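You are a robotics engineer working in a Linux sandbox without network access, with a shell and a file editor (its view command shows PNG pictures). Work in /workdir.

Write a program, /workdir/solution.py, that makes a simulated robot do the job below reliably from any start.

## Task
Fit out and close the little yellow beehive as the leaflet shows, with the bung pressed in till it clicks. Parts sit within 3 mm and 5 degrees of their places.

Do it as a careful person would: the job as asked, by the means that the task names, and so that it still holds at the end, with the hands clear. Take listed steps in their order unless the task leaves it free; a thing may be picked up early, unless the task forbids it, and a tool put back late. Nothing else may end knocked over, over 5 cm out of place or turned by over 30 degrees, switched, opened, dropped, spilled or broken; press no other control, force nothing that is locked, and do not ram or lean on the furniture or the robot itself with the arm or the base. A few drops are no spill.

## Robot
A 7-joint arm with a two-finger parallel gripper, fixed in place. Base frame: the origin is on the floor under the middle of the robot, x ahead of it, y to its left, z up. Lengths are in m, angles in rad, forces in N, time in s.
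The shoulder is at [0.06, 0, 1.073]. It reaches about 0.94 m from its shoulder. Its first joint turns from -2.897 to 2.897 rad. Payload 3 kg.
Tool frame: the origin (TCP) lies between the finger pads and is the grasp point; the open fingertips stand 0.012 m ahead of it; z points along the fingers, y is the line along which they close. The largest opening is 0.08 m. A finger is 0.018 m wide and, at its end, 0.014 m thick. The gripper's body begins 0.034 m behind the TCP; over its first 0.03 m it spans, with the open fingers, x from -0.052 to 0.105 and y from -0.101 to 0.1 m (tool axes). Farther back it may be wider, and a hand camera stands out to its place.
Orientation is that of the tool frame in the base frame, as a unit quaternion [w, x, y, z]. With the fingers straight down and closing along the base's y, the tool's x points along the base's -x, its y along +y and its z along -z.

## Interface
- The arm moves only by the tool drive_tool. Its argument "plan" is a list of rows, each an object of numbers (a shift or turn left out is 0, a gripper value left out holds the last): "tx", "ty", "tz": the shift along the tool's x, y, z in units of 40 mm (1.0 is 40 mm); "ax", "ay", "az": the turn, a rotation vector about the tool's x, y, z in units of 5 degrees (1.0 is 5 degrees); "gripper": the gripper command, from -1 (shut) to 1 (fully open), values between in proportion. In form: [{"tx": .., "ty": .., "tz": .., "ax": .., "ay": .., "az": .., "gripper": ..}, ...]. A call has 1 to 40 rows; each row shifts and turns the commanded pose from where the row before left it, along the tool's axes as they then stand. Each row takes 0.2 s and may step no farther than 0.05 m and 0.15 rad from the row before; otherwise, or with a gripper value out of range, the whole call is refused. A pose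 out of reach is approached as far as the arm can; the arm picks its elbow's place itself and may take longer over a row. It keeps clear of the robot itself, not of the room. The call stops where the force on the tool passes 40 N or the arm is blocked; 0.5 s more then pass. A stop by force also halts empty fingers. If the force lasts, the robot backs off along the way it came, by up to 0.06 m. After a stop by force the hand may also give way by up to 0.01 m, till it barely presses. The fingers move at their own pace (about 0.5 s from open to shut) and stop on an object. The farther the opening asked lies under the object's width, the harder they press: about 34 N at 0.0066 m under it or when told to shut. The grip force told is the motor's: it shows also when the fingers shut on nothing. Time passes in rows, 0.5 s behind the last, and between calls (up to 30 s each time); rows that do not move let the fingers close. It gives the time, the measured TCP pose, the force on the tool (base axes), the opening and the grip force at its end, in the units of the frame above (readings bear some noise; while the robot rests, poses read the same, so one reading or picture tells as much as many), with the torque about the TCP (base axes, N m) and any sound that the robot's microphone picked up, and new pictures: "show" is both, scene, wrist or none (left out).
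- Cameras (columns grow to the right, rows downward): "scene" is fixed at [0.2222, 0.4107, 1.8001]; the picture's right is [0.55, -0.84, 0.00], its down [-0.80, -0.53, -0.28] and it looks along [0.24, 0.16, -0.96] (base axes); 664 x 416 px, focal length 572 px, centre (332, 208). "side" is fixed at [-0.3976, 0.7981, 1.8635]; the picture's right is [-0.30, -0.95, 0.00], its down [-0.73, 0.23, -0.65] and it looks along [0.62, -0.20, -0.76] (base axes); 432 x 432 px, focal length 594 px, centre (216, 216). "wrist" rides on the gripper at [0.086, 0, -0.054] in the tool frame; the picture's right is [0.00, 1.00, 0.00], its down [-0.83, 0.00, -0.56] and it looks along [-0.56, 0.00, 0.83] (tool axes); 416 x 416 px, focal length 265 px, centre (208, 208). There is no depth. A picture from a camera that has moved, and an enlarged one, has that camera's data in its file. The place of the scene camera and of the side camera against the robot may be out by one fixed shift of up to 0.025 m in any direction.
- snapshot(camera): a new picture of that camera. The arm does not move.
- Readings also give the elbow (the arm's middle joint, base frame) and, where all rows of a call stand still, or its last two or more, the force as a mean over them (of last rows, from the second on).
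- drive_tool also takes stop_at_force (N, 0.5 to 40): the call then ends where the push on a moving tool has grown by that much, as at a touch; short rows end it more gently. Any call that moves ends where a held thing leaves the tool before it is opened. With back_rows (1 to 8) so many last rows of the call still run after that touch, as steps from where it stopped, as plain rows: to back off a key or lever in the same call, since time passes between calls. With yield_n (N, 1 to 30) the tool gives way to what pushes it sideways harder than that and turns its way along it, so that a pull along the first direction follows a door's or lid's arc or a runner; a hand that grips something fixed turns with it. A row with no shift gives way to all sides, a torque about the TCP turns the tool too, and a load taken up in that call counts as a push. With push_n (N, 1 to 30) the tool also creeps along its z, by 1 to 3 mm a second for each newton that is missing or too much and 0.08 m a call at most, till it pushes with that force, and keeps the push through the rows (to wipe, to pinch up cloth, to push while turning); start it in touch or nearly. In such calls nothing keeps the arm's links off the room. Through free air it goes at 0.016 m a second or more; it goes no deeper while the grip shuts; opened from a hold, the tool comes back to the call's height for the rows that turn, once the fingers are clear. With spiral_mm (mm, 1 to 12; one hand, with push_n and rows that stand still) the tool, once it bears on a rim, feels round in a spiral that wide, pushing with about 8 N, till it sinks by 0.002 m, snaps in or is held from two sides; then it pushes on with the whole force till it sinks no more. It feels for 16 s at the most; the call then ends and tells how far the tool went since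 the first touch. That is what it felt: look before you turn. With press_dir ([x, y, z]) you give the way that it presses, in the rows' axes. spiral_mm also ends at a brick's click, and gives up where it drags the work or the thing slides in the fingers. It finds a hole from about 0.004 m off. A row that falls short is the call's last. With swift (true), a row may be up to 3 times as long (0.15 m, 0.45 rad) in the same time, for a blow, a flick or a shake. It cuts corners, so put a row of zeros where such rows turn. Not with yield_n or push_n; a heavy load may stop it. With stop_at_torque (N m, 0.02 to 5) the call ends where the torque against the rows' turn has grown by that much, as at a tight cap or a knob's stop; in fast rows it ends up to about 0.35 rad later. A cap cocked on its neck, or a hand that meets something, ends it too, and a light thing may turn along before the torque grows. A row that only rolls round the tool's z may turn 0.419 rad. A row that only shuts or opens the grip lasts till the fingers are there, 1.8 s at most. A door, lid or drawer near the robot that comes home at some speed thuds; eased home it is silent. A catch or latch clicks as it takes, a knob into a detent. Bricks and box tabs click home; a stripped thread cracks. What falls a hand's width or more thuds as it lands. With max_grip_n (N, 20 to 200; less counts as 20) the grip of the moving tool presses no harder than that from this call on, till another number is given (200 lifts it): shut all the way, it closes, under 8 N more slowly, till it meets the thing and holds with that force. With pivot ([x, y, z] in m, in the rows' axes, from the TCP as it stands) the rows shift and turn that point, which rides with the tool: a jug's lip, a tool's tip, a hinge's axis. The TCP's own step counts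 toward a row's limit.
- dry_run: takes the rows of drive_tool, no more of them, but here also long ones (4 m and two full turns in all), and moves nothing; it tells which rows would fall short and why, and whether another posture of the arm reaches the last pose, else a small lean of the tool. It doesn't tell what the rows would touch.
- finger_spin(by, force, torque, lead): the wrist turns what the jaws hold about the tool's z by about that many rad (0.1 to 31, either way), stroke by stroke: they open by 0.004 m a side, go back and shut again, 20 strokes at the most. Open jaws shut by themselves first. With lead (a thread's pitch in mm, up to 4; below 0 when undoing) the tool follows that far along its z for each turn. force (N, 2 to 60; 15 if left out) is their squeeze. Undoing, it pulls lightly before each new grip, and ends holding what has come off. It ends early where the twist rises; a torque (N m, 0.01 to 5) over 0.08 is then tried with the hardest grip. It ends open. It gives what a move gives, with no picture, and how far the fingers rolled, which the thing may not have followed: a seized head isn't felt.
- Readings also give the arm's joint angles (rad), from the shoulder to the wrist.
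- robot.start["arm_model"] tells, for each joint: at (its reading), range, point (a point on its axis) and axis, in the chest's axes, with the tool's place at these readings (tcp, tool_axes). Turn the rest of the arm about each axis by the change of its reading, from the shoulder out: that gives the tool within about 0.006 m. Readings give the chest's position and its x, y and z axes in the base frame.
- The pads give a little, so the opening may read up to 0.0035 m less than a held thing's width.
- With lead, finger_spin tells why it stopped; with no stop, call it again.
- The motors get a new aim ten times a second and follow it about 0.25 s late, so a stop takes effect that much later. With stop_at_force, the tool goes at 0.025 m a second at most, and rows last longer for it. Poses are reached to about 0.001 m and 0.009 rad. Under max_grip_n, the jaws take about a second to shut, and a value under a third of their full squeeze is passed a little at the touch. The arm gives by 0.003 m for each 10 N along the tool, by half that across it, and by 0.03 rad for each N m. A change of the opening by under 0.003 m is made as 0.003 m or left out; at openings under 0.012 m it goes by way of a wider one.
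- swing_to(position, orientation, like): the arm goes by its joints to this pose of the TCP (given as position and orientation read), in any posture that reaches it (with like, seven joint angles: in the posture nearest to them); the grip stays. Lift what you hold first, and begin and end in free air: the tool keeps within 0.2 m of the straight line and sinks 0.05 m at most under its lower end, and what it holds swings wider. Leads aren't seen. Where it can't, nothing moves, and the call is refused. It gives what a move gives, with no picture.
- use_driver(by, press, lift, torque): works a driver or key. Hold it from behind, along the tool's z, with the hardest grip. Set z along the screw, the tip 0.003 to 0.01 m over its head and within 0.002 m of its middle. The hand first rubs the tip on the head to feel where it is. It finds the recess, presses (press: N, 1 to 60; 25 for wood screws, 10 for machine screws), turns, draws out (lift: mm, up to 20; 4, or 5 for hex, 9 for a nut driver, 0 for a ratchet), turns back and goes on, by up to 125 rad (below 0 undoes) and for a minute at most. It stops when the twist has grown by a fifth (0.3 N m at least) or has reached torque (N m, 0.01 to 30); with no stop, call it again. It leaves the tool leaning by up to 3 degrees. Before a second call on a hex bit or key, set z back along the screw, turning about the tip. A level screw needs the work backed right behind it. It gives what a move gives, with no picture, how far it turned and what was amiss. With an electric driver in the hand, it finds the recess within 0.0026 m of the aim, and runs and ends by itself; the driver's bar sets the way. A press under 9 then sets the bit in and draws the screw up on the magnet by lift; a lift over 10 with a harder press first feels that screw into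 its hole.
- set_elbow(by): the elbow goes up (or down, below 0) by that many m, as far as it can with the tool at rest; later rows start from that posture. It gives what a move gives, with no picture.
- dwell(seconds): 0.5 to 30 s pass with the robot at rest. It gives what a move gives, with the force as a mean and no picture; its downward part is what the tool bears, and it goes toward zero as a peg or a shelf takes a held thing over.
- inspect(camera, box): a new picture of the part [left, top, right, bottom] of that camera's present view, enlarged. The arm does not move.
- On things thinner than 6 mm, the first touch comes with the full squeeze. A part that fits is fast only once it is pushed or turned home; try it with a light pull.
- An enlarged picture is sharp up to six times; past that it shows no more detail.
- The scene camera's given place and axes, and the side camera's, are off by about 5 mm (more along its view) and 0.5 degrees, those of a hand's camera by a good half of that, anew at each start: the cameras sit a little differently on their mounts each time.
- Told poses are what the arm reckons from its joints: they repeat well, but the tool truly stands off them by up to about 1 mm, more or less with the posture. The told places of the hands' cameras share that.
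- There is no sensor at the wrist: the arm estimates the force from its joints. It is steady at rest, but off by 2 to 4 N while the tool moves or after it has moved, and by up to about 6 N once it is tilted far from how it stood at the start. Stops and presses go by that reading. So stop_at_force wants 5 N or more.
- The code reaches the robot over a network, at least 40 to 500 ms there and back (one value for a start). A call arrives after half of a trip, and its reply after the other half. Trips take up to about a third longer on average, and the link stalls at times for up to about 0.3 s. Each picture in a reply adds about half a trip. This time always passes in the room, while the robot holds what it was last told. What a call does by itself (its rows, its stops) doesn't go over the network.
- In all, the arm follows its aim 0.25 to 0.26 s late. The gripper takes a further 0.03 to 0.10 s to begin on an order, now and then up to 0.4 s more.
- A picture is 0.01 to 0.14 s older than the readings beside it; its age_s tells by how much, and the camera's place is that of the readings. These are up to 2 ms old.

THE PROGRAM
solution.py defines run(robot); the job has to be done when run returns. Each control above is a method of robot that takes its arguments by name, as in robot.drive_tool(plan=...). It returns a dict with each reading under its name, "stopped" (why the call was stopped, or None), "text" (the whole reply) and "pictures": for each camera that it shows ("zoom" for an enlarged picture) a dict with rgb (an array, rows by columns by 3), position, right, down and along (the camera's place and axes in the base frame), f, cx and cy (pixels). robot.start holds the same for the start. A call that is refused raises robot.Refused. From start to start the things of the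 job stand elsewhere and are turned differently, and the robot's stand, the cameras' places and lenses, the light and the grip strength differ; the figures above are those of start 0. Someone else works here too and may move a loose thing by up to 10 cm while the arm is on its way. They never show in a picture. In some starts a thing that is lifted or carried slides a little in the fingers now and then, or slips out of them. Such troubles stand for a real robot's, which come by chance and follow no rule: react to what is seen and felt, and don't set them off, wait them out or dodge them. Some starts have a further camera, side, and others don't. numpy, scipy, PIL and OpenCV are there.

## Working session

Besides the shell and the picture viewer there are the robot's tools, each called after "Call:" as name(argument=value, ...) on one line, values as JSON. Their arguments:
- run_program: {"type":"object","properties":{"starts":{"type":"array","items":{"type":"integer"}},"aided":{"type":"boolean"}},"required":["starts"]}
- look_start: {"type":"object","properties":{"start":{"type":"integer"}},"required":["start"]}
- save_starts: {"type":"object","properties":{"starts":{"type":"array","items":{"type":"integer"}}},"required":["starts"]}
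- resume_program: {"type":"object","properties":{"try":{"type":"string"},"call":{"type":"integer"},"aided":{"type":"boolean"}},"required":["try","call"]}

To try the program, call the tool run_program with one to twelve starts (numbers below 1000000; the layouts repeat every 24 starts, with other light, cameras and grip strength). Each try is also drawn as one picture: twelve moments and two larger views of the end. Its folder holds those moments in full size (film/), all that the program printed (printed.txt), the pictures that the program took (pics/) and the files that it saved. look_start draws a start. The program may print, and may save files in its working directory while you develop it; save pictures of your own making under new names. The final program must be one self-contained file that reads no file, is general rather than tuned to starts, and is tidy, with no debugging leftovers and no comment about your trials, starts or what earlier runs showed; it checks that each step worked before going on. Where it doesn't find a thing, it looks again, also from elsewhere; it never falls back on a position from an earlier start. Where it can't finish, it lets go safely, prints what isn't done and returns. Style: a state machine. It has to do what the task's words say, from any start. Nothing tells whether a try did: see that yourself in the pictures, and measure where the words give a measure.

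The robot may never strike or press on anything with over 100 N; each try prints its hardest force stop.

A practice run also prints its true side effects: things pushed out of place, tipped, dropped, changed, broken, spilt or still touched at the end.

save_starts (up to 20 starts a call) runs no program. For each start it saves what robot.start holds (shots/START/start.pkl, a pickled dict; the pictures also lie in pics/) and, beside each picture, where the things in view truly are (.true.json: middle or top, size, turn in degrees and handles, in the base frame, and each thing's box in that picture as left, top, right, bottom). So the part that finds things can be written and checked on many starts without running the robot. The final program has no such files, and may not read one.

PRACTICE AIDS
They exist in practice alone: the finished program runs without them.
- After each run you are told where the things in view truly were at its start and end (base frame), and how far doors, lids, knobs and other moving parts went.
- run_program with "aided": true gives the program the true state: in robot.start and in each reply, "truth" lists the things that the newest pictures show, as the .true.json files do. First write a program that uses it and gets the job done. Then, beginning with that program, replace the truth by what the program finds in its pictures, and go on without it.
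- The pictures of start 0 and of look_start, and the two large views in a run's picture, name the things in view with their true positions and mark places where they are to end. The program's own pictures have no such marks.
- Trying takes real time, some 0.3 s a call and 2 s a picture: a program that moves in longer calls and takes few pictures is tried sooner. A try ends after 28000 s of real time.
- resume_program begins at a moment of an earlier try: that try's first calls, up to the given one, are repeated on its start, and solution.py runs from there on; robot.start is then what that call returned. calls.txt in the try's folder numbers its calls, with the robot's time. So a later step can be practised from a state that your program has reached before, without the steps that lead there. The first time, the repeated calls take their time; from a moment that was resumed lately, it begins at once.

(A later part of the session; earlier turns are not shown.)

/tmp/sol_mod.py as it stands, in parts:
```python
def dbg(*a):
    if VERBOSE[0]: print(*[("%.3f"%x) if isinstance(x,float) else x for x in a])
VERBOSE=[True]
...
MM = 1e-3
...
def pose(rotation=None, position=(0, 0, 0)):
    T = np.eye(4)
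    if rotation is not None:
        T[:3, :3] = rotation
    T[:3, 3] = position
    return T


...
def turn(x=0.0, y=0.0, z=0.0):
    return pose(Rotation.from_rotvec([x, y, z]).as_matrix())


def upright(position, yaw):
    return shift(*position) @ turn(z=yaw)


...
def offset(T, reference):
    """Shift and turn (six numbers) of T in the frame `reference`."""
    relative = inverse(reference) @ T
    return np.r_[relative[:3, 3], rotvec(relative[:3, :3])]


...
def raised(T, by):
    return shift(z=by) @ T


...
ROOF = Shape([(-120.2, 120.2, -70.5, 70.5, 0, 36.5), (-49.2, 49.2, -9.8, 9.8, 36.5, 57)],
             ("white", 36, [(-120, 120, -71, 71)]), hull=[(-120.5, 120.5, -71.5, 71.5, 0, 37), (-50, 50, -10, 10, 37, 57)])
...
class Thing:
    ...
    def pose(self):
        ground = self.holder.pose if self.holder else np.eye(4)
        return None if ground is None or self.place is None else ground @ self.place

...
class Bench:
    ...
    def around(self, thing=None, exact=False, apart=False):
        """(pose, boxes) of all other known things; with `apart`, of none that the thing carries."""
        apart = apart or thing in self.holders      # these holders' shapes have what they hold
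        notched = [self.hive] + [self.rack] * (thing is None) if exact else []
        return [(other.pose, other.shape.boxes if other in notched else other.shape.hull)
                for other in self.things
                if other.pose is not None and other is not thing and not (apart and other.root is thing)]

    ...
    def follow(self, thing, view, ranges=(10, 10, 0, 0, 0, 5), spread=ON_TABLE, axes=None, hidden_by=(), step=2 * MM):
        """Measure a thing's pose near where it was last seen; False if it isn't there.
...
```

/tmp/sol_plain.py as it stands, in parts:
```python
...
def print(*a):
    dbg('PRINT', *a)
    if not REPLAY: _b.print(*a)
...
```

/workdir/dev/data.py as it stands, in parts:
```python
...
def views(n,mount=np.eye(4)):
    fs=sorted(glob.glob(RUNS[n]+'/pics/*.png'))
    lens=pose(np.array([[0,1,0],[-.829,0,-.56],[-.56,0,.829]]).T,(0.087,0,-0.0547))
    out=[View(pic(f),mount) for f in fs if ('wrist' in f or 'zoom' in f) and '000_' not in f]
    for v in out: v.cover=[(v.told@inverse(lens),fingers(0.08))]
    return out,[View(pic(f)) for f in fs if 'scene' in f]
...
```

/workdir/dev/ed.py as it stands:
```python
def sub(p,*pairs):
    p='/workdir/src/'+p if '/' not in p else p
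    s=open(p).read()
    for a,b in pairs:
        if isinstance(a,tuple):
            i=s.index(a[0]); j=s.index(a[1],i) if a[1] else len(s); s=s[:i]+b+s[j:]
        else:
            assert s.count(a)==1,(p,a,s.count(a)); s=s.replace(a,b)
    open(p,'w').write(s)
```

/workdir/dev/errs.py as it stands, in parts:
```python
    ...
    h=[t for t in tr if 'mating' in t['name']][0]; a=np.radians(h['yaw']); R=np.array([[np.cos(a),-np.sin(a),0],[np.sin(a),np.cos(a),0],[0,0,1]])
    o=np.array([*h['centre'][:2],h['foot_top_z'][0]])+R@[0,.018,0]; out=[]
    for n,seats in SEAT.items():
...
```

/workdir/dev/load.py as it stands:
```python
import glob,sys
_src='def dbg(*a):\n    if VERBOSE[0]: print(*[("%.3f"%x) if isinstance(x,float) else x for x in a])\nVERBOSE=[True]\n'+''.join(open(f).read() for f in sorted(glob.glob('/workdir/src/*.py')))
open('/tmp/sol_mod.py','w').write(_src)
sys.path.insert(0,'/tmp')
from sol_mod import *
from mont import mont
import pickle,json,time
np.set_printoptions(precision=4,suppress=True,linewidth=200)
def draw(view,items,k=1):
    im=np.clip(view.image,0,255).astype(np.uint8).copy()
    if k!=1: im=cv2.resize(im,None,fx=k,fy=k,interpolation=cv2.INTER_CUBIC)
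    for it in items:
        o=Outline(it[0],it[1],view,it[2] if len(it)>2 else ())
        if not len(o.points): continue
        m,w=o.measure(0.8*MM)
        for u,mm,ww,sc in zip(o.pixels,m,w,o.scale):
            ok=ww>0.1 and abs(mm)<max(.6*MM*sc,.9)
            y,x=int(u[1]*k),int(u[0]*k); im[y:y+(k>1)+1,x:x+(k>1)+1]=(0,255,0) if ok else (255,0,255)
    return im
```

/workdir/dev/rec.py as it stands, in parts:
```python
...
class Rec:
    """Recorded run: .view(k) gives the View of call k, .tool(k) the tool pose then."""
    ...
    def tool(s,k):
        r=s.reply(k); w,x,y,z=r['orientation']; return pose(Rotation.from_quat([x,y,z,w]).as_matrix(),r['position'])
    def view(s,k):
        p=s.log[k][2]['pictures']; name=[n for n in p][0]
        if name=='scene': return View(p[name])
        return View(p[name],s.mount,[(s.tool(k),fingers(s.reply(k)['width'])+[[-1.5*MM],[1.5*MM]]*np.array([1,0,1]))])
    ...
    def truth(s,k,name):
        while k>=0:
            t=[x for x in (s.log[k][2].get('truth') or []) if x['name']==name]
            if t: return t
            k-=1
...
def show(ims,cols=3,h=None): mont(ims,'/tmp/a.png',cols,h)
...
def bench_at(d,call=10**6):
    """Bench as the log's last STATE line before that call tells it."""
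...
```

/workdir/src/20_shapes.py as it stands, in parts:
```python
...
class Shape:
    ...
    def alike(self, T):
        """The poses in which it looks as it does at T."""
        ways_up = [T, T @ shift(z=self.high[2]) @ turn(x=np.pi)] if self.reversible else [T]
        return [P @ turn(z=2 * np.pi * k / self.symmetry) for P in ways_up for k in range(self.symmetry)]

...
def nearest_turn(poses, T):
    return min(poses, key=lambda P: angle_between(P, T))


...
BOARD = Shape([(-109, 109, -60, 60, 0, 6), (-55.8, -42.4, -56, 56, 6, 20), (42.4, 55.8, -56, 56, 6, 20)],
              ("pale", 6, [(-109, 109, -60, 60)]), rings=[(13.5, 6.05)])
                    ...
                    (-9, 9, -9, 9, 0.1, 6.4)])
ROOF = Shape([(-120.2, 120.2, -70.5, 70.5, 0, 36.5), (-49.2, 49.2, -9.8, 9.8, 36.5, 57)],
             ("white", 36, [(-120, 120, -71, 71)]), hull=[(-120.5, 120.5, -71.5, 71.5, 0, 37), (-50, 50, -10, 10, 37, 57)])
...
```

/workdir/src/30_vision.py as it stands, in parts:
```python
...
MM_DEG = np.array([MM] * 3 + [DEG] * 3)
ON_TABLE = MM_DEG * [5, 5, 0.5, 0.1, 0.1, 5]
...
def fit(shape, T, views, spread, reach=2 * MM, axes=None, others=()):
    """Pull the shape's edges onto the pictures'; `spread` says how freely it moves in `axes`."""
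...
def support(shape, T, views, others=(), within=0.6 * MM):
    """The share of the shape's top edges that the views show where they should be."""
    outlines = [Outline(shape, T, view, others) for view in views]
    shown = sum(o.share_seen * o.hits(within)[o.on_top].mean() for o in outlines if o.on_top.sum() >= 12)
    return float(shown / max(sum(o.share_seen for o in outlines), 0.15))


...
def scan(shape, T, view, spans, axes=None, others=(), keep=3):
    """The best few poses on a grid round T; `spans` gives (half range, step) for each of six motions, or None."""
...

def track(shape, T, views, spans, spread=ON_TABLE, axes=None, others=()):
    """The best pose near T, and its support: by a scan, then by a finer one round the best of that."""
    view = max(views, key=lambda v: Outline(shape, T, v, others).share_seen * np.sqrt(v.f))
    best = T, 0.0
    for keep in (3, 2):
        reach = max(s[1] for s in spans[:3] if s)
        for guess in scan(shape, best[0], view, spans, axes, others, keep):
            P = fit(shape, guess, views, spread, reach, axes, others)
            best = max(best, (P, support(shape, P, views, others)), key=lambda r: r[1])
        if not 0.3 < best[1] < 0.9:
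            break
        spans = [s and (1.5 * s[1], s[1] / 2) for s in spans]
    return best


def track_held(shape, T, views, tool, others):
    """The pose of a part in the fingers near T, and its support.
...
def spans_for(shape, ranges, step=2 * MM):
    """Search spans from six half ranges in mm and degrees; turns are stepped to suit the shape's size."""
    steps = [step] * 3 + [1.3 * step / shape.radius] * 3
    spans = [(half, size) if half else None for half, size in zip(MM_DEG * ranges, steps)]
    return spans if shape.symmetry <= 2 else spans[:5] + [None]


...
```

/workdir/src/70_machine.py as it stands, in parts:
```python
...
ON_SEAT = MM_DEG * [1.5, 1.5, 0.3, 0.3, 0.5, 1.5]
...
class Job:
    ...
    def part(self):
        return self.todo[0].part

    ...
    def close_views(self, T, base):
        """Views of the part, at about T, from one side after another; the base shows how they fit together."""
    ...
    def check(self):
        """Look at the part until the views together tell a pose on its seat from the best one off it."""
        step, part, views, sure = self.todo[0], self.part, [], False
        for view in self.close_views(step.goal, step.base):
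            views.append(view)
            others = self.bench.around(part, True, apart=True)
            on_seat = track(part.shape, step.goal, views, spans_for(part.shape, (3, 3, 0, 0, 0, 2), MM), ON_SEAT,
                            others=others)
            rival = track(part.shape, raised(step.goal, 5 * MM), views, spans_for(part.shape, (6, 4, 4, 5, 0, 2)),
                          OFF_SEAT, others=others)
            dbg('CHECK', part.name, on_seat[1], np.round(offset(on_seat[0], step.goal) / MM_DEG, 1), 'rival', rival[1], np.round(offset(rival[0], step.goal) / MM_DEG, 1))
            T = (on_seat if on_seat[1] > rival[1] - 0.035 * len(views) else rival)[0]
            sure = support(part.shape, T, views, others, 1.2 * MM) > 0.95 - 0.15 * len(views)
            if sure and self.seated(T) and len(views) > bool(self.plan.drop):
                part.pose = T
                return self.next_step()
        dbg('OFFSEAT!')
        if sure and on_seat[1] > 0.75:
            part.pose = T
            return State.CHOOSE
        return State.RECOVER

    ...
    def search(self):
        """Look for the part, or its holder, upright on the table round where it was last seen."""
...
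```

Call:
run_program(starts=[4,6,10,11,12,36], aided=true)

```text
start 4: the program ran to its end; ended at 1340 s after 672 calls; force stops 0; side effects: none; picture: runs/034_start4/film.png
truly, at the start (base frame, m): comb frame middle [0.284, 0.565, 0.797], turned 138.0 degrees; comb frame middle [0.249, 0.597, 0.797], turned 138.0 degrees; comb frame middle [0.214, 0.628, 0.797], turned 138.0 degrees; comb frame middle [0.179, 0.66, 0.797], turned 138.0 degrees; queen excluder middle [0.364, 0.73, 0.789], turned 161.0 degrees; bee feeder middle [0.275, 0.828, 0.784], turned -92.0 degrees; entrance block middle [0.499, 0.623, 0.751], turned 148.0 degrees; crown board middle [0.603, 0.25, 0.75], turned 139.0 degrees; hive roof middle [0.727, 0.357, 0.768], turned 130.0 degrees; feed hole bung middle [0.173, 0.771, 0.749], turned -93.0 degrees; beehive leaflet middle [0.259, 0.33, 0.873], turned 135.0 degrees; frame holder middle [0.232, 0.613, 0.79], turned 138.0 degrees; mating hive body middle [0.44, 0.511, 0.79], turned 135.0 degrees
truly, at the end (base frame, m): comb frame middle [0.484, 0.441, 0.797], turned 135.0 degrees; comb frame middle [0.461, 0.465, 0.797], turned 135.0 degrees; comb frame middle [0.437, 0.49, 0.797], turned 135.0 degrees; comb frame middle [0.412, 0.514, 0.797], turned 135.0 degrees; queen excluder middle [0.395, 0.531, 0.794], turned 135.0 degrees; bee feeder middle [0.377, 0.549, 0.794], turned -45.0 degrees; entrance block middle [0.5, 0.529, 0.761], turned 135.0 degrees; crown board middle [0.429, 0.498, 0.85], turned 135.0 degrees; hive roof middle [0.428, 0.499, 0.858], turned 135.0 degrees; feed hole bung middle [0.429, 0.498, 0.849], turned -93.0 degrees; beehive leaflet middle [0.259, 0.33, 0.873], turned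 135.0 degrees; mating hive body middle [0.441, 0.511, 0.79], turned 135.0 degrees; frame holder middle [0.232, 0.612, 0.79], turned 138.0 degrees; excluder holder middle [0.362, 0.73, 0.751], turned 161.0 degrees

start 6: the program ran to its end; ended at 1172 s after 626 calls; force stops 0; side effects: none; picture: runs/034_start6/film.png
truly, at the start (base frame, m): comb frame middle [0.511, 0.484, 0.797], turned -46.0 degrees; comb frame middle [0.544, 0.451, 0.797], turned -46.0 degrees; comb frame middle [0.577, 0.417, 0.797], turned -46.0 degrees; comb frame middle [0.61, 0.384, 0.797], turned -46.0 degrees; queen excluder middle [0.415, 0.35, 0.789], turned -69.0 degrees; bee feeder middle [0.531, 0.292, 0.784], turned -151.0 degrees; entrance block middle [0.705, 0.505, 0.751], turned 143.0 degrees; crown board middle [0.183, 0.81, 0.75], turned -42.0 degrees; hive roof middle [0.099, 0.662, 0.768], turned -48.0 degrees; feed hole bung middle [0.438, 0.248, 0.749], turned 71.0 degrees; excluder holder middle [0.415, 0.348, 0.751], turned -69.0 degrees; mating hive body middle [0.337, 0.549, 0.79], turned -45.0 degrees; frame holder middle [0.56, 0.434, 0.79], turned -46.0 degrees
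truly, at the end (base frame, m): comb frame middle [0.293, 0.62, 0.797], turned -45.0 degrees; comb frame middle [0.317, 0.596, 0.797], turned -45.0 degrees; comb frame middle [0.342, 0.572, 0.797], turned -45.0 degrees; comb frame middle [0.366, 0.547, 0.797], turned -45.0 degrees; queen excluder middle [0.383, 0.531, 0.794], turned -45.0 degrees; bee feeder middle [0.401, 0.512, 0.794], turned 135.0 degrees; entrance block middle [0.277, 0.533, 0.761], turned 135.0 degrees; crown board middle [0.35, 0.562, 0.85], turned -45.0 degrees; hive roof middle [0.349, 0.563, 0.858], turned -45.0 degrees; feed hole bung middle [0.35, 0.562, 0.849], turned 71.0 degrees; mating hive body middle [0.337, 0.55, 0.79], turned -45.0 degrees; excluder holder middle [0.415, 0.349, 0.751], turned -69.0 degrees; beehive leaflet middle [0.519, 0.731, 0.873], turned -45.0 degrees; frame holder middle [0.561, 0.434, 0.79], turned -46.0 degrees

start 10: the program ran to its end; ended at 857 s after 504 calls; force stops 0; side effects: none; picture: runs/034_start10/film.png
truly, at the start (base frame, m): comb frame middle [0.346, 0.5, 0.797], turned 135.0 degrees; comb frame middle [0.313, 0.533, 0.797], turned 135.0 degrees; comb frame middle [0.28, 0.567, 0.797], turned 135.0 degrees; comb frame middle [0.247, 0.6, 0.797], turned 135.0 degrees; queen excluder middle [0.453, 0.602, 0.789], turned 134.0 degrees; bee feeder middle [0.593, 0.595, 0.784], turned -138.0 degrees; entrance block middle [0.367, 0.634, 0.751], turned -153.0 degrees; crown board middle [0.674, 0.072, 0.75], turned -93.0 degrees; hive roof middle [0.787, 0.296, 0.768], turned 130.0 degrees; feed hole bung middle [0.403, 0.736, 0.749], turned -108.0 degrees; beehive leaflet middle [0.298, 0.297, 0.873],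 turned 136.0 degrees; frame holder middle [0.297, 0.55, 0.79], turned 135.0 degrees; mating hive body middle [0.511, 0.441, 0.79], turned 135.0 degrees; excluder holder middle [0.451, 0.603, 0.751], turned 134.0 degrees
truly, at the end (base frame, m): comb frame middle [0.556, 0.371, 0.797], turned 135.0 degrees; comb frame middle [0.532, 0.395, 0.797], turned 135.0 degrees; comb frame middle [0.507, 0.419, 0.797], turned 135.0 degrees; comb frame middle [0.484, 0.444, 0.797], turned 135.0 degrees; queen excluder middle [0.466, 0.46, 0.794], turned 135.0 degrees; bee feeder middle [0.447, 0.479, 0.794], turned 135.0 degrees; entrance block middle [0.571, 0.458, 0.761], turned 135.0 degrees; crown board middle [0.498, 0.429, 0.85], turned -45.0 degrees; hive roof middle [0.496, 0.431, 0.862], turned 135.0 degrees; feed hole bung middle [0.498, 0.429, 0.849], turned -123.0 degrees; mating hive body middle [0.511, 0.44, 0.79], turned 135.0 degrees; beehive leaflet middle [0.298, 0.297, 0.873], turned 136.0 degrees; excluder holder middle [0.451, 0.603, 0.751], turned 133.0 degrees; frame holder middle [0.296, 0.55, 0.79], turned 135.0 degrees

start 11: the program ran to its end; ended at 917 s after 531 calls; force stops 0; side effects: none; picture: runs/034_start11/film.png
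truly, at the start (base frame, m): comb frame middle [0.645, 0.497, 0.797], turned -50.0 degrees; comb frame middle [0.675, 0.461, 0.797], turned -50.0 degrees; comb frame middle [0.704, 0.425, 0.797], turned -50.0 degrees; comb frame middle [0.734, 0.388, 0.797], turned -50.0 degrees; queen excluder middle [0.52, 0.356, 0.789], turned -28.0 degrees; bee feeder middle [0.588, 0.289, 0.784], turned 152.0 degrees; entrance block middle [0.692, 0.265, 0.751], turned 70.0 degrees; crown board middle [0.332, 0.801, 0.75], turned -46.0 degrees; hive roof middle [0.218, 0.693, 0.768], turned -45.0 degrees; feed hole bung middle [0.791, 0.342, 0.749], turned 57.0 degrees; excluder holder middle [0.522, 0.355, 0.751], turned -28.0 degrees; frame holder middle [0.69, 0.443, 0.79], turned -50.0 degrees
truly, at the end (base frame, m): comb frame middle [0.435, 0.619, 0.797], turned -45.0 degrees; comb frame middle [0.459, 0.596, 0.797], turned -45.0 degrees; comb frame middle [0.484, 0.572, 0.797], turned -45.0 degrees; comb frame middle [0.507, 0.547, 0.797], turned -45.0 degrees; queen excluder middle [0.524, 0.53, 0.794], turned -45.0 degrees; bee feeder middle [0.543, 0.512, 0.794], turned 135.0 degrees; entrance block middle [0.419, 0.533, 0.761], turned -45.0 degrees; crown board middle [0.492, 0.563, 0.85], turned -45.0 degrees; hive roof middle [0.493, 0.562, 0.858], turned -45.0 degrees; mating hive body middle [0.479, 0.55, 0.79], turned -45.0 degrees; excluder holder middle [0.522, 0.355, 0.751], turned -28.0 degrees; beehive leaflet middle [0.66, 0.731, 0.873], turned -45.0 degrees; frame holder middle [0.69, 0.442, 0.79], turned -50.0 degrees

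start 12: the program ran to its end; ended at 998 s after 511 calls; force stops 0; side effects: none; picture: runs/034_start12/film.png
truly, at the start (base frame, m): comb frame middle [0.67, 0.48, 0.797], turned -50.0 degrees; comb frame middle [0.701, 0.445, 0.797], turned -50.0 degrees; comb frame middle [0.731, 0.409, 0.797], turned -50.0 degrees; comb frame middle [0.762, 0.373, 0.797], turned -50.0 degrees; queen excluder middle [0.544, 0.384, 0.789], turned -58.0 degrees; bee feeder middle [0.629, 0.239, 0.784], turned 93.0 degrees; entrance block middle [0.41, 0.421, 0.751], turned 106.0 degrees; crown board middle [0.363, 0.764, 0.75], turned -45.0 degrees; hive roof middle [0.204, 0.708, 0.768], turned -46.0 degrees; feed hole bung middle [0.764, 0.282, 0.749], turned 17.0 degrees
truly, at the end (base frame, m): comb frame middle [0.435, 0.62, 0.797], turned -45.0 degrees; comb frame middle [0.458, 0.595, 0.797], turned -45.0 degrees; comb frame middle [0.483, 0.57, 0.797], turned -45.0 degrees; comb frame middle [0.507, 0.546, 0.797], turned -45.0 degrees; queen excluder middle [0.524, 0.529, 0.794], turned -45.0 degrees; bee feeder middle [0.543, 0.511, 0.794], turned 135.0 degrees; entrance block middle [0.419, 0.532, 0.761], turned 135.0 degrees; crown board middle [0.49, 0.562, 0.85], turned -46.0 degrees; hive roof middle [0.492, 0.562, 0.858], turned -46.0 degrees; feed hole bung middle [0.49, 0.562, 0.849], turned 16.0 degrees; mating hive body middle [0.479, 0.549, 0.79], turned -45.0 degrees; excluder holder middle [0.546, 0.382, 0.751], turned -58.0 degrees; beehive leaflet middle [0.66, 0.731, 0.873], turned -45.0 degrees; frame holder middle [0.716, 0.427, 0.79], turned -50.0 degrees

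start 36: the program ran to its end; ended at 1303 s after 573 calls; force stops 0; side effects: none; picture: runs/034_start36/film.png
truly, at the start (base frame, m): comb frame middle [0.67, 0.48, 0.797], turned -50.0 degrees; comb frame middle [0.701, 0.445, 0.797], turned -50.0 degrees; comb frame middle [0.731, 0.409, 0.797], turned -50.0 degrees; comb frame middle [0.762, 0.373, 0.797], turned -50.0 degrees; queen excluder middle [0.544, 0.384, 0.789], turned -58.0 degrees; bee feeder middle [0.629, 0.239, 0.784], turned 93.0 degrees; entrance block middle [0.41, 0.421, 0.751], turned 106.0 degrees; crown board middle [0.363, 0.764, 0.75], turned -45.0 degrees; hive roof middle [0.204, 0.708, 0.768], turned -46.0 degrees; feed hole bung middle [0.764, 0.282, 0.749], turned 17.0 degrees; excluder holder middle [0.546, 0.382, 0.751], turned -58.0 degrees; mating hive body middle [0.479, 0.549, 0.79], turned -45.0 degrees
truly, at the end (base frame, m): comb frame middle [0.435, 0.62, 0.797], turned -45.0 degrees; comb frame middle [0.458, 0.596, 0.797], turned -45.0 degrees; comb frame middle [0.482, 0.571, 0.797], turned -45.0 degrees; comb frame middle [0.507, 0.548, 0.797], turned -45.0 degrees; queen excluder middle [0.524, 0.53, 0.794], turned -45.0 degrees; bee feeder middle [0.543, 0.512, 0.794], turned 135.0 degrees; entrance block middle [0.418, 0.532, 0.761], turned 135.0 degrees; crown board middle [0.492, 0.561, 0.85], turned -45.0 degrees; hive roof middle [0.492, 0.562, 0.858], turned -45.0 degrees; feed hole bung middle [0.492, 0.561, 0.849], turned 17.0 degrees; mating hive body middle [0.478, 0.55, 0.79], turned -45.0 degrees; excluder holder middle [0.545, 0.383, 0.751], turned -58.0 degrees; beehive leaflet middle [0.66, 0.731, 0.873],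 turned -45.0 degrees; frame holder middle [0.717, 0.426, 0.79], turned -50.0 degrees
```

```bash
cd /workdir/dev; python ev.py 034; ./rng 034_start10 440 510 130
```

```text
034_start4 673 OK  0.8 1.0 0.7 0.3 0.8 1.1 1.2 0.8 0.8 0.9 HELD1@239 SLIPPED@286 FOUND!@301 FOUND!@343 SEARCH@425 INSERT FAILED@496 INSERT FAILED@512
034_start6 627 OK  1.1 1.0 0.7 1.1 0.8 0.7 0.7 0.8 0.8 0.9 HELD1@46 HELD1@62 INSERT FAILED@62 HELD1@202 HELD1@296 CLEARING!@326 HELD1@423
034_start10 505 BAD 0.3 0.4 1.7 0.3 1.2 1.2 0.3 1.7 1.7 5.6/3 REVIEW feeder 0@26 REVIEW entrance block@26 REVIEW entrance block@247 HELD1@482
034_start11 532 OK  0.3 1.0 0.3 1.1 0.8 0.3 0.7 0.4 0.4 1.5 HELD1@56 INSERT FAILED@56 HELD1@72 INSERT FAILED@72 HELD1@76 INSERT FAILED@84 INSERT FAILED@369
034_start12 512 OK  0.3 1.0 0.3 0.3 1.4 1.7 0.7 1.7 1.7 0.6 HELD1@447 OFFSEAT!@468
034_start36 574 OK  0.8 1.1 1.1 0.3 0.8 1.1 0.3 2.1 2.1 1.5 HELD1@225 OFFSEAT!@376 FOUND!@392 OFFSEAT!@428 FOUND!@444 HELD1@553
[440] SOUND heard snap
[441] pressed -0.158 [-2.1 0.4 -1.6] snap
[445] follow crown board 0.956 [ 1.4 -1.3 0.1 0 0 -0.1] seen 0.852
[445] CHECK bung 0.892 [-0.2 0.5 0 0 0 0 ] rival 0.876 [-0.1 0 0.7 -0.4 -0.3 0 ]
[445] == GLANCE crown board
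[454] follow hive body 0.808 [ 0.5 0.2 0.2 0 0 0.6] seen 0.205
[454] CHECK crown board 0.965 [-0.4 -1. -0.2 -0.1 -0.1 0.1] rival 0.959 [-0.4 -0.8 -0.7 -0.3 -0.2 0.1]
[454] == GLANCE roof
[460] == CHOOSE roof
[460] plan 0.677 [-1.7 0 52. ] tilt 16 entry [ 0 0. 0 0. 0 0.] drop 0.000
[464] follow roof 0.971 [-0.6 -1.3 -0.7 0 0. 0.1] seen 0.839
[466] follow roof 0.879 [ 5.8 -0.5 -0.4 0 0 0. ] seen 0.552
[477] shut 20.000 [ 0.09 -0.15 -0.92 0.09 0.35 -0.17] [-0.5 -1.5 2.2]
[482] HELD1 0.647 [ 0.3 -0.1 -0.7 -0.1 -1.1 0 ]
[493] mouth True [ 0.4 -0.4 3.2 -0.1 -0.7 0.1]
[494] down False [ 0.3 -0.5 3.2 -0.1 -0.7 0.1] [-0.5 -0.4 -5. ]
[498] adjust hive body 0.946 [-0.9 -1.2 0.4 0 0 -0.4]
[498] CHECK roof 0.624 [ 2.1 -0.8 0 0 0.1 1.7] rival 0.988 [ 2.6 -0.5 2.1 -0.6 3. 0.6]
[501] follow hive body 0.832 [ 0.6 1. -0.6 0 0 0.2] seen 0.197
[501] CHECK roof 0.493 [ 1.8 -0.8 0.1 -0.1 0.4 1.6] rival 0.902 [ 2.6 -0.5 2.1 -0.6 3.1 0.6]
[503] CHECK roof 0.439 [-0.2 1.3 0 -0.1 0.2 -0.6] rival 0.410 [-2.8 0.8 1.9 0.3 0.7 -0.4]
[503] == FINISH 
[504] cpu 71.693
```

```bash
cd /workdir/dev; cat > t_x.py <<'E'
from rec import *
r=Rec('034_start10'); ims=[]
for k in (464,466,482,498,501,503):
    t=r.truth(k,'hive roof')[0]; print(k,t['centre'],t['yaw'],t['tilt'])
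    T=upright((*t['centre'][:2],t['centre'][2]-.0285),np.radians(t['yaw'])); ims.append(draw(r.view(k),[(ROOF,T)]))
show(ims,3,480)
E
python t_x.py
```

```text
464 [0.787, 0.296, 0.768] 130.0 0
466 [0.787, 0.296, 0.768] 130.0 0
482 [0.495, 0.432, 0.902] 135.0 0
498 [0.496, 0.431, 0.862] 135.0 3
501 [0.496, 0.431, 0.862] 135.0 3
503 [0.496, 0.431, 0.862] 135.0 3
```

View /tmp/a.png

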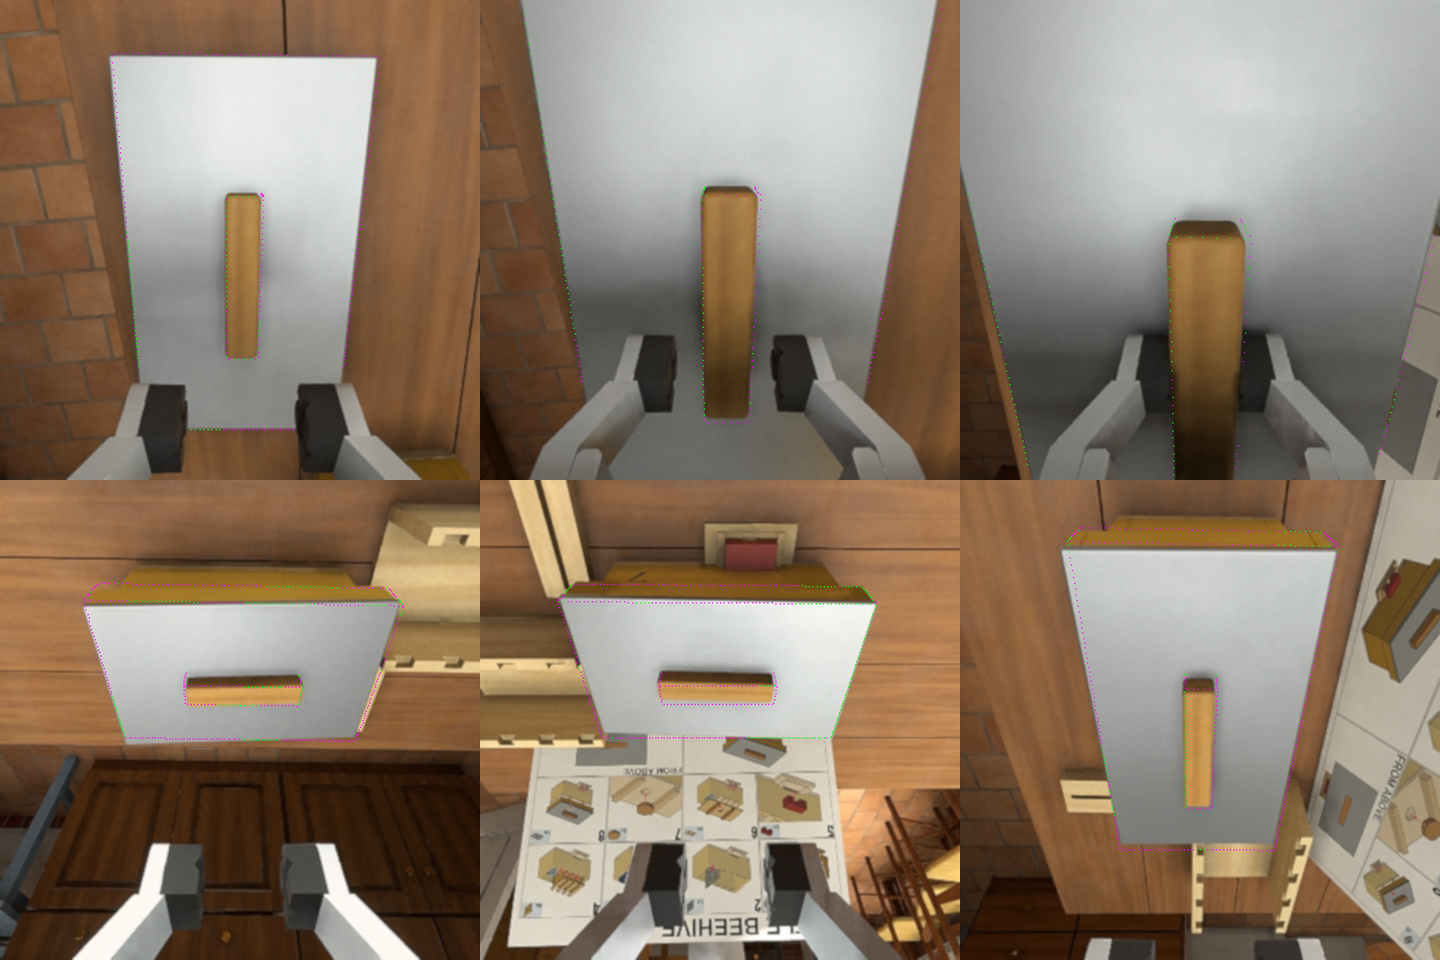

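```bash
cd /workdir/dev; cat > /tmp/e.py <<'E'
from ed import sub
sub('20_shapes.py',('(-49.2, 49.2, -9.8, 9.8, 36.5, 57)],','(-49.2, 49.2, -9.8, 9.8, 36.7, 57)],'))
sub('30_vision.py',('''def track(shape, T, views, spans, spread=ON_TABLE, axes=None, others=()):
    """The best pose near T, and its support: by a scan, then by a finer one round the best of that."""''',
'''def track(shape, T, views, spans, spread=ON_TABLE, axes=None, others=(), hints=()):
    """The best pose near T or the hints, and its support: by a scan, then by a finer one round the best of that."""'''),
('''        for guess in scan(shape, best[0], view, spans, axes, others, keep):
            P = fit(shape, guess, views, spread, reach, axes, others)
            best = max(best, (P, support(shape, P, views, others)), key=lambda r: r[1])
''','''        for guess in [*hints, *scan(shape, best[0], view, spans, axes, others, keep)]:
            P = fit(shape, guess, views, spread, reach, axes, others)
            best = max(best, (P, support(shape, P, views, others)), key=second)
'''),
('''        spans = [s and (1.5 * s[1], s[1] / 2) for s in spans]''','''        spans, hints = [s and (1.5 * s[1], s[1] / 2) for s in spans], ()'''))
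sub('70_machine.py',(('''        step, part, views, sure = self.todo[0]''','''            dbg('CHECK\''''),'''        step, part, views, sure = self.todo[0], self.part, [], False
        on_seat = rival = None
        for view in self.close_views(step.goal, step.base):
            views.append(view)
            others = self.bench.around(part, True, apart=True)
            on_seat = track(part.shape, step.goal, views, spans_for(part.shape, (3, 3, 0, 0, 0, 2), MM), ON_SEAT,
                            others=others, hints=on_seat[:1] if on_seat else ())
            rival = track(part.shape, raised(step.goal, 5 * MM), views, spans_for(part.shape, (6, 4, 4, 5, 0, 2)),
                          OFF_SEAT, others=others, hints=rival[:1] if rival else ())
'''),
('''        return np.hypot(x, y) < limit and abs(z) < 2.4 and np.abs(angles).max() < 3.5''',
'''        level = np.hypot(*angles[:2]) < (1.5 if shape in (BOARD, ROOF) else 3.5)
        return np.hypot(x, y) < limit and abs(z) < 2.4 and level and abs(angles[2]) < 3.5'''))
E
PYTHONPATH=.:$PYTHONPATH python /tmp/e.py; cat > t_x.py <<'E'
from rec import *
VERBOSE[0]=False
for d in sorted(glob.glob('/workdir/runs/03[234]*')):
    r=Rec(d); m=re.findall(r'\[(\d+)\] follow roof',r.txt)[:2]
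    if len(m)<2: continue
    d=d.split('/')[-1]; b=bench_at(d,int(m[0])); out=[]
    for k in map(int,m):
        ok=b.follow(b.roof,r.view(k),(10,10,0,0,0,10)); t=r.truth(k,'hive roof')[0]
        out.append(np.round((b.roof.pose[:3,3]-[*t['centre'][:2],t['foot_top_z'][0]])@b.roof.pose[:3,:3]/MM,1))
    k=int(re.search(r'\[(\d+)\] (held|HELD1)',r.txt[r.txt.index('INSERT roof'):])[1]); t=r.truth(k,'hive roof')[0]
    T=upright((*t['centre'][:2],t['centre'][2]-.0285),np.radians(t['yaw'])); T=nearest_turn(ROOF.alike(T),r.tool(k)@turn(x=np.pi))
    G,bk=track_held(ROOF,T,[r.view(k)],r.tool(k),[])
    print(d,*out,'held',np.round(offset(G,T)/MM_DEG,1),round(bk,2))
E
python t_x.py;  ./rng 034_start36 366 446 | grep -v "cand\|follow hive"; ./rng 034_start12 440 470
```

```text
032_start37 [-0.1  0.3 -0.4] [ 0.4 -0.1 -0. ] held [-0.  -0.1 -0.1 -0.1  0.   0.1] 0.48
033_start2 [-0.2 -0.  -0.8] [ 0.4  0.  -0.2] held [ 0.  -0.6  0.2 -0.4  0.   0. ] 0.65
033_start38 [ 0.5 -0.3 -0.5] [ 0.4 -0.1 -0.2] held [2.  0.1 0.5 0.1 0.  0.1] 0.66
033_start39 [-0.   0.  -0.5] [-0.9  0.3 -0.1] held [ 2.1  0.1  1.9  0.2 -0.  -0. ] 0.47
034_start10 [-0.9  0.9 -1.7] [ 4.9  0.5 -2.2] held [ 0.5  0.2 -0.2  0.3 -0.4 -0.1] 0.59
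034_start11 [ 0.2 -0.2  0.2] [ 0.7 -0.   0.5] held [-1.4 -0.1  1.  -0.1  0.5 -0. ] 0.72
034_start12 [-0.7  1.4 -2. ] [-0.2  1.2 -1.6] held [ 0.1  0.  -0.1  0.1 -0.  -0.1] 0.53
034_start36 [-1.2 -1.6  0.2] [-0.8 -1.1  0.6] held [ 2.4  0.2  1.1  0.1 -0.5  0. ] 0.77
034_start4 [-0.2  0.1 -0.5] [-0.9 -0.5 -0.2] held [ 0.1 -0.4 -0.  -0.4 -0.   0. ] 0.78
034_start6 [ 1.   0.8 -0.8] [ 0.3  1.  -0.5] held [ 1.4  0.2  2.   0.2 -0.6  0. ] 0.47
[366] mouth True [ 0.6 -0.6 4.2 -0.4 -0.3 -0.1]
[367] down False [ 0.1 -0.3 -0.3 -0.2 -0.3 -0.1] [ 0.1 -0.5 0.9]
[371] CHECK crown board 0.371 [ 0.5 -0.6 -0.1 0 0 0.3] rival 0.966 [ 7.1 -0.4 -1.4 0 -0.1 0.4]
[373] adjust hive body 0.594 [ 0.5 0 0.1 0.1 0 0.4]
[373] CHECK crown board 0.338 [ 1.5 -0.3 -0.3 0 0.2 0.3] rival 0.907 [ 6.7 -0.4 -1.8 -0.1 0.1 0.3]
[376] adjust hive body 0.233 [ 0.2 -0.3 0.1 0 0. 0.5]
[376] CHECK crown board 0.351 [-0.2 -0.4 -0.4 0.2 0.1 0.4] rival 0.831 [ 6.7 -0.3 -1.7 -0.3 0.1 0.4]
[376] OFFSEAT!
[376] == RECOVER crown board
[384] HUNT crown board [[[0.70002, 0.71412, -0.00241, 0.48817], [-0.71412, 0.70002, -0.00058, 0.56756], [
[387] adjust hive body 0.200 [ 0.8 0.6 0.1 0 0 -0.1]
[390] adjust hive body 0.289 [ 0.5 -0.3 0.1 0.1 0 0.5]
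[392] adjust hive body 0.308 [ 1.9 -0.3 0.2 0 0 -0.3]
[392] FOUND! 0.785 0.882 [ 6.7 -0.4 98.5 -0.2 0 0.4] middle [0.4926 0.5625 0.8498] lean 0.139
[392] == CHOOSE crown board
[392] plan 0.028 [49. -0.4 19.6] tilt 4 entry [ 0 0. 0 0 0 0.] drop 0.000
[396] follow crown board 0.967 [ 0.6 0.1 0.1 0 0 0. ] seen 0.724
[398] follow crown board 0.989 [-0.2 0.2 0.2 0 0 0. ] seen 0.564
[409] shut 13.500 [ 0.2 0.02 -0.51 -0.21 -0.18 -0.07] [-1.5 -0.3 0.2]
[412] held 0.965 [ 0.2 0.1 0.1 0 0.1 0.1]
[412] adjust hive body 0.694 [ 0.8 0 0.3 0 0 0.4]
[418] mouth True [ 0.2 0.1 3.8 -0.3 -0.3 -0.1]
[419] down False [ 0.2 0.4 -1.4 -0.3 -0.2 -0.1] [-1. 0.3 2.2]
[423] CHECK crown board 0.487 [-0.7 0.3 -0.1 0 0.1 -0.6] rival 0.951 [-6.6 0.4 -0.9 0 -0.1 -0.6]
[425] adjust hive body 0.898 [ 0.1 0.3 -0.3 0 0 -0.2]
[425] CHECK crown board 0.420 [-1. 0.4 -0.4 0 0.3 -0.6] rival 0.918 [-6.9 0.4 -1.3 -0.3 0.1 -0.5]
[428] CHECK crown board 0.499 [-5.1 0.4 -0.2 0.1 0.3 -0.6] rival 0.894 [-6.7 0.5 -0.8 -0.3 0 -0.6]
[428] OFFSEAT!
[428] == RECOVER crown board
[436] HUNT crown board [[[0.70613, 0.70807, -0.00312, 0.49286], [-0.70808, 0.70613, -0.00086, 0.56218], [
[439] adjust hive body 0.419 [-0.8 0 -0.1 0 0. 0 ]
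[441] adjust hive body 0.488 [-0.1 0.5 -0.4 0 0. -0.1]
[444] adjust hive body 0.495 [-0.9 0.5 -0.4 0 0 -0.1]
[444] FOUND! 0.915 0.713 [-7.3 1. 99.3 0.2 -0.3 -0.5] middle [0.4883 0.5681 0.8502] lean 0.507
[444] == CHOOSE crown board
[444] plan 0.032 [49. -0.4 19.6] tilt 4 entry [ 0 0. 0 0 0 0.] drop 0.000

[441] shut 20.000 [-0.25 0.06 -0.23 -0.08 -0.21 -0.08] [-0.6 -0.7 1.2]
[447] HELD1 0.780 [-1.9 0 -1. 0.2 0.1 0 ]
[459] mouth True [-0.2 -0.1 3. -0.3 0.3 -0.3]
[460] down False [-0.6 0.7 0.4 0 0.5 0 ] [ 0.2 -1.9 -1.2]
[464] follow hive body 0.871 [ 1.8 0.8 -0.2 0 0 -0.2] seen 0.197
[464] CHECK roof 0.830 [-1.8 -0.3 0 0.1 -0.1 0 ] rival 0.934 [-2.8 0.9 -1.5 0.7 0.2 0.1]
[466] CHECK roof 0.874 [-2. -0.8 0 -0.2 -0.4 0 ] rival 0.849 [-2. -0.7 0.1 -0.1 -0.4 0 ]
[468] CHECK roof 0.838 [-2.1 -0.5 -0.2 -0.1 -0.3 0 ] rival 0.839 [-2.3 -0.8 -0.7 -0.4 -0.2 0 ]
[468] OFFSEAT!
[468] == CHOOSE roof
[468] plan 0.330 [-1.2 0 51.6] tilt 12 entry [0. 0 0. 0 0. 0.] drop 0.000
```

```bash
cd /workdir/dev; ./rng 034_start36 352 430 | grep  "follow hive\|adjust\|held"; for s in 4 6 10 11 12; do echo "-- $s"; ./lg 034_start$s "CHOOSE crown" | grep "follow hive\|adjust hive\|follow crown.*seen 0.[89]" | cut -c1-75; done
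```

```text
[357] held 0.943 [-0.2 0.1 0.6 0.1 0.2 0.1]
[371] follow hive body 0.619 [-6.2 0.8 0.7 0 0 -0.4] seen 0.172
[373] adjust hive body 0.594 [ 0.5 0 0.1 0.1 0 0.4]
[376] follow hive body 0.473 [ 7.8 -0.5 0.2 0 0. -0.6] seen 0.338
[376] adjust hive body 0.233 [ 0.2 -0.3 0.1 0 0. 0.5]
[387] follow hive body 0.244 [ 8.6 3.9 0.2 0 0 -1.1] seen 0.893
[387] adjust hive body 0.200 [ 0.8 0.6 0.1 0 0 -0.1]
[390] follow hive body 0.265 [ 8.1 -0.4 0.3 0 0. 0.2] seen 0.761
[390] adjust hive body 0.289 [ 0.5 -0.3 0.1 0.1 0 0.5]
[392] follow hive body 0.336 [ 3.5 0.4 1.5 0 0 0.4] seen 0.841
[392] adjust hive body 0.308 [ 1.9 -0.3 0.2 0 0 -0.3]
[412] held 0.965 [ 0.2 0.1 0.1 0 0.1 0.1]
[412] adjust hive body 0.694 [ 0.8 0 0.3 0 0 0.4]
[423] follow hive body 0.942 [ 7.5 -0.1 -0.7 0 0. 0.5] seen 0.161
[425] adjust hive body 0.898 [ 0.1 0.3 -0.3 0 0 -0.2]
[428] follow hive body 0.716 [-0.8 0.4 -0.1 0 0. 0.1] seen 0.198
-- 4
[538] follow crown board 0.963 [0 -0.3 0.3 0 0 0 ] seen 0.975
[554] adjust hive body 1.000 [-0.1 -0.1 0.3 0.1 0 0 ]
[568] adjust hive body 0.978 [-0.6 -0.4 0.5 0 0 0. ]
[622] follow hive body 0.731 [ 1. 0.2 -0.5 0 0 0.3] seen 0.198
[671] adjust hive body 0.987 [-0.2 -0.8 0.4 0 0 -0.2]
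-- 6
[500] follow crown board 0.995 [ 0 0.3 -0.1 0 0. 0 ] seen 0.978
[518] adjust hive body 1.000 [ 0.5 -0.4 0.3 0.1 0 -0.2]
[528] adjust hive body 0.892 [-0.7 -0.4 0.4 0 0 0.4]
[573] follow crown board 0.981 [-0.4 -0.4 0.5 0 0 0.5] seen 0.849
[581] adjust hive body 0.998 [ 0.3 0.4 0.4 0 0 -0.8]
[625] follow hive body 0.840 [ 0.3 0.3 -0.2 0 0 0 ] seen 0.198
-- 10
[368] follow crown board 0.986 [ 0.1 -1.8 0.1 0 0. 0 ] seen 0.948
[386] follow hive body 0.911 [-0.2 0.4 -0.7 0 0 0 ] seen 0.257
[400] follow hive body 0.591 [ 1.4 -0.5 -0.2 0 0 0 ] seen 0.316
[445] follow crown board 0.956 [ 1.4 -1.3 0.1 0 0 -0.1] seen 0.852
[454] follow hive body 0.808 [ 0.5 0.2 0.2 0 0 0.6] seen 0.205
[498] adjust hive body 0.946 [-0.9 -1.2 0.4 0 0 -0.4]
[501] follow hive body 0.832 [ 0.6 1. -0.6 0 0 0.2] seen 0.197
-- 11
[397] follow crown board 0.982 [ 0.4 0.6 0.2 0 0 0 ] seen 0.978
[428] follow hive body 0.577 [ 0.5 -0.1 -1.1 0 0 -0.1] seen 0.146
[473] follow crown board 0.933 [ 0.6 0.2 0.1 0 0 -0.1] seen 0.845
[483] follow hive body 0.584 [ 0.3 -0.2 -0.5 0 0 0.2] seen 0.221
[530] follow hive body 0.824 [-0.9 0.2 0 0. 0 0.2] seen 0.198
-- 12
[338] follow crown board 0.977 [ 0.5 0.1 0.2 0 0. 0 ] seen 0.978
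[366] follow hive body 0.698 [ 0.5 0.1 0.1 0 0 0.3] seen 0.174
[421] adjust hive body 0.673 [-0.6 0.5 0 0. 0 0.1]
[464] follow hive body 0.871 [ 1.8 0.8 -0.2 0 0 -0.2] seen 0.197
[510] follow hive body 0.766 [ 0.5 -0.3 -0.3 0 0 0.2] seen 0.198
```

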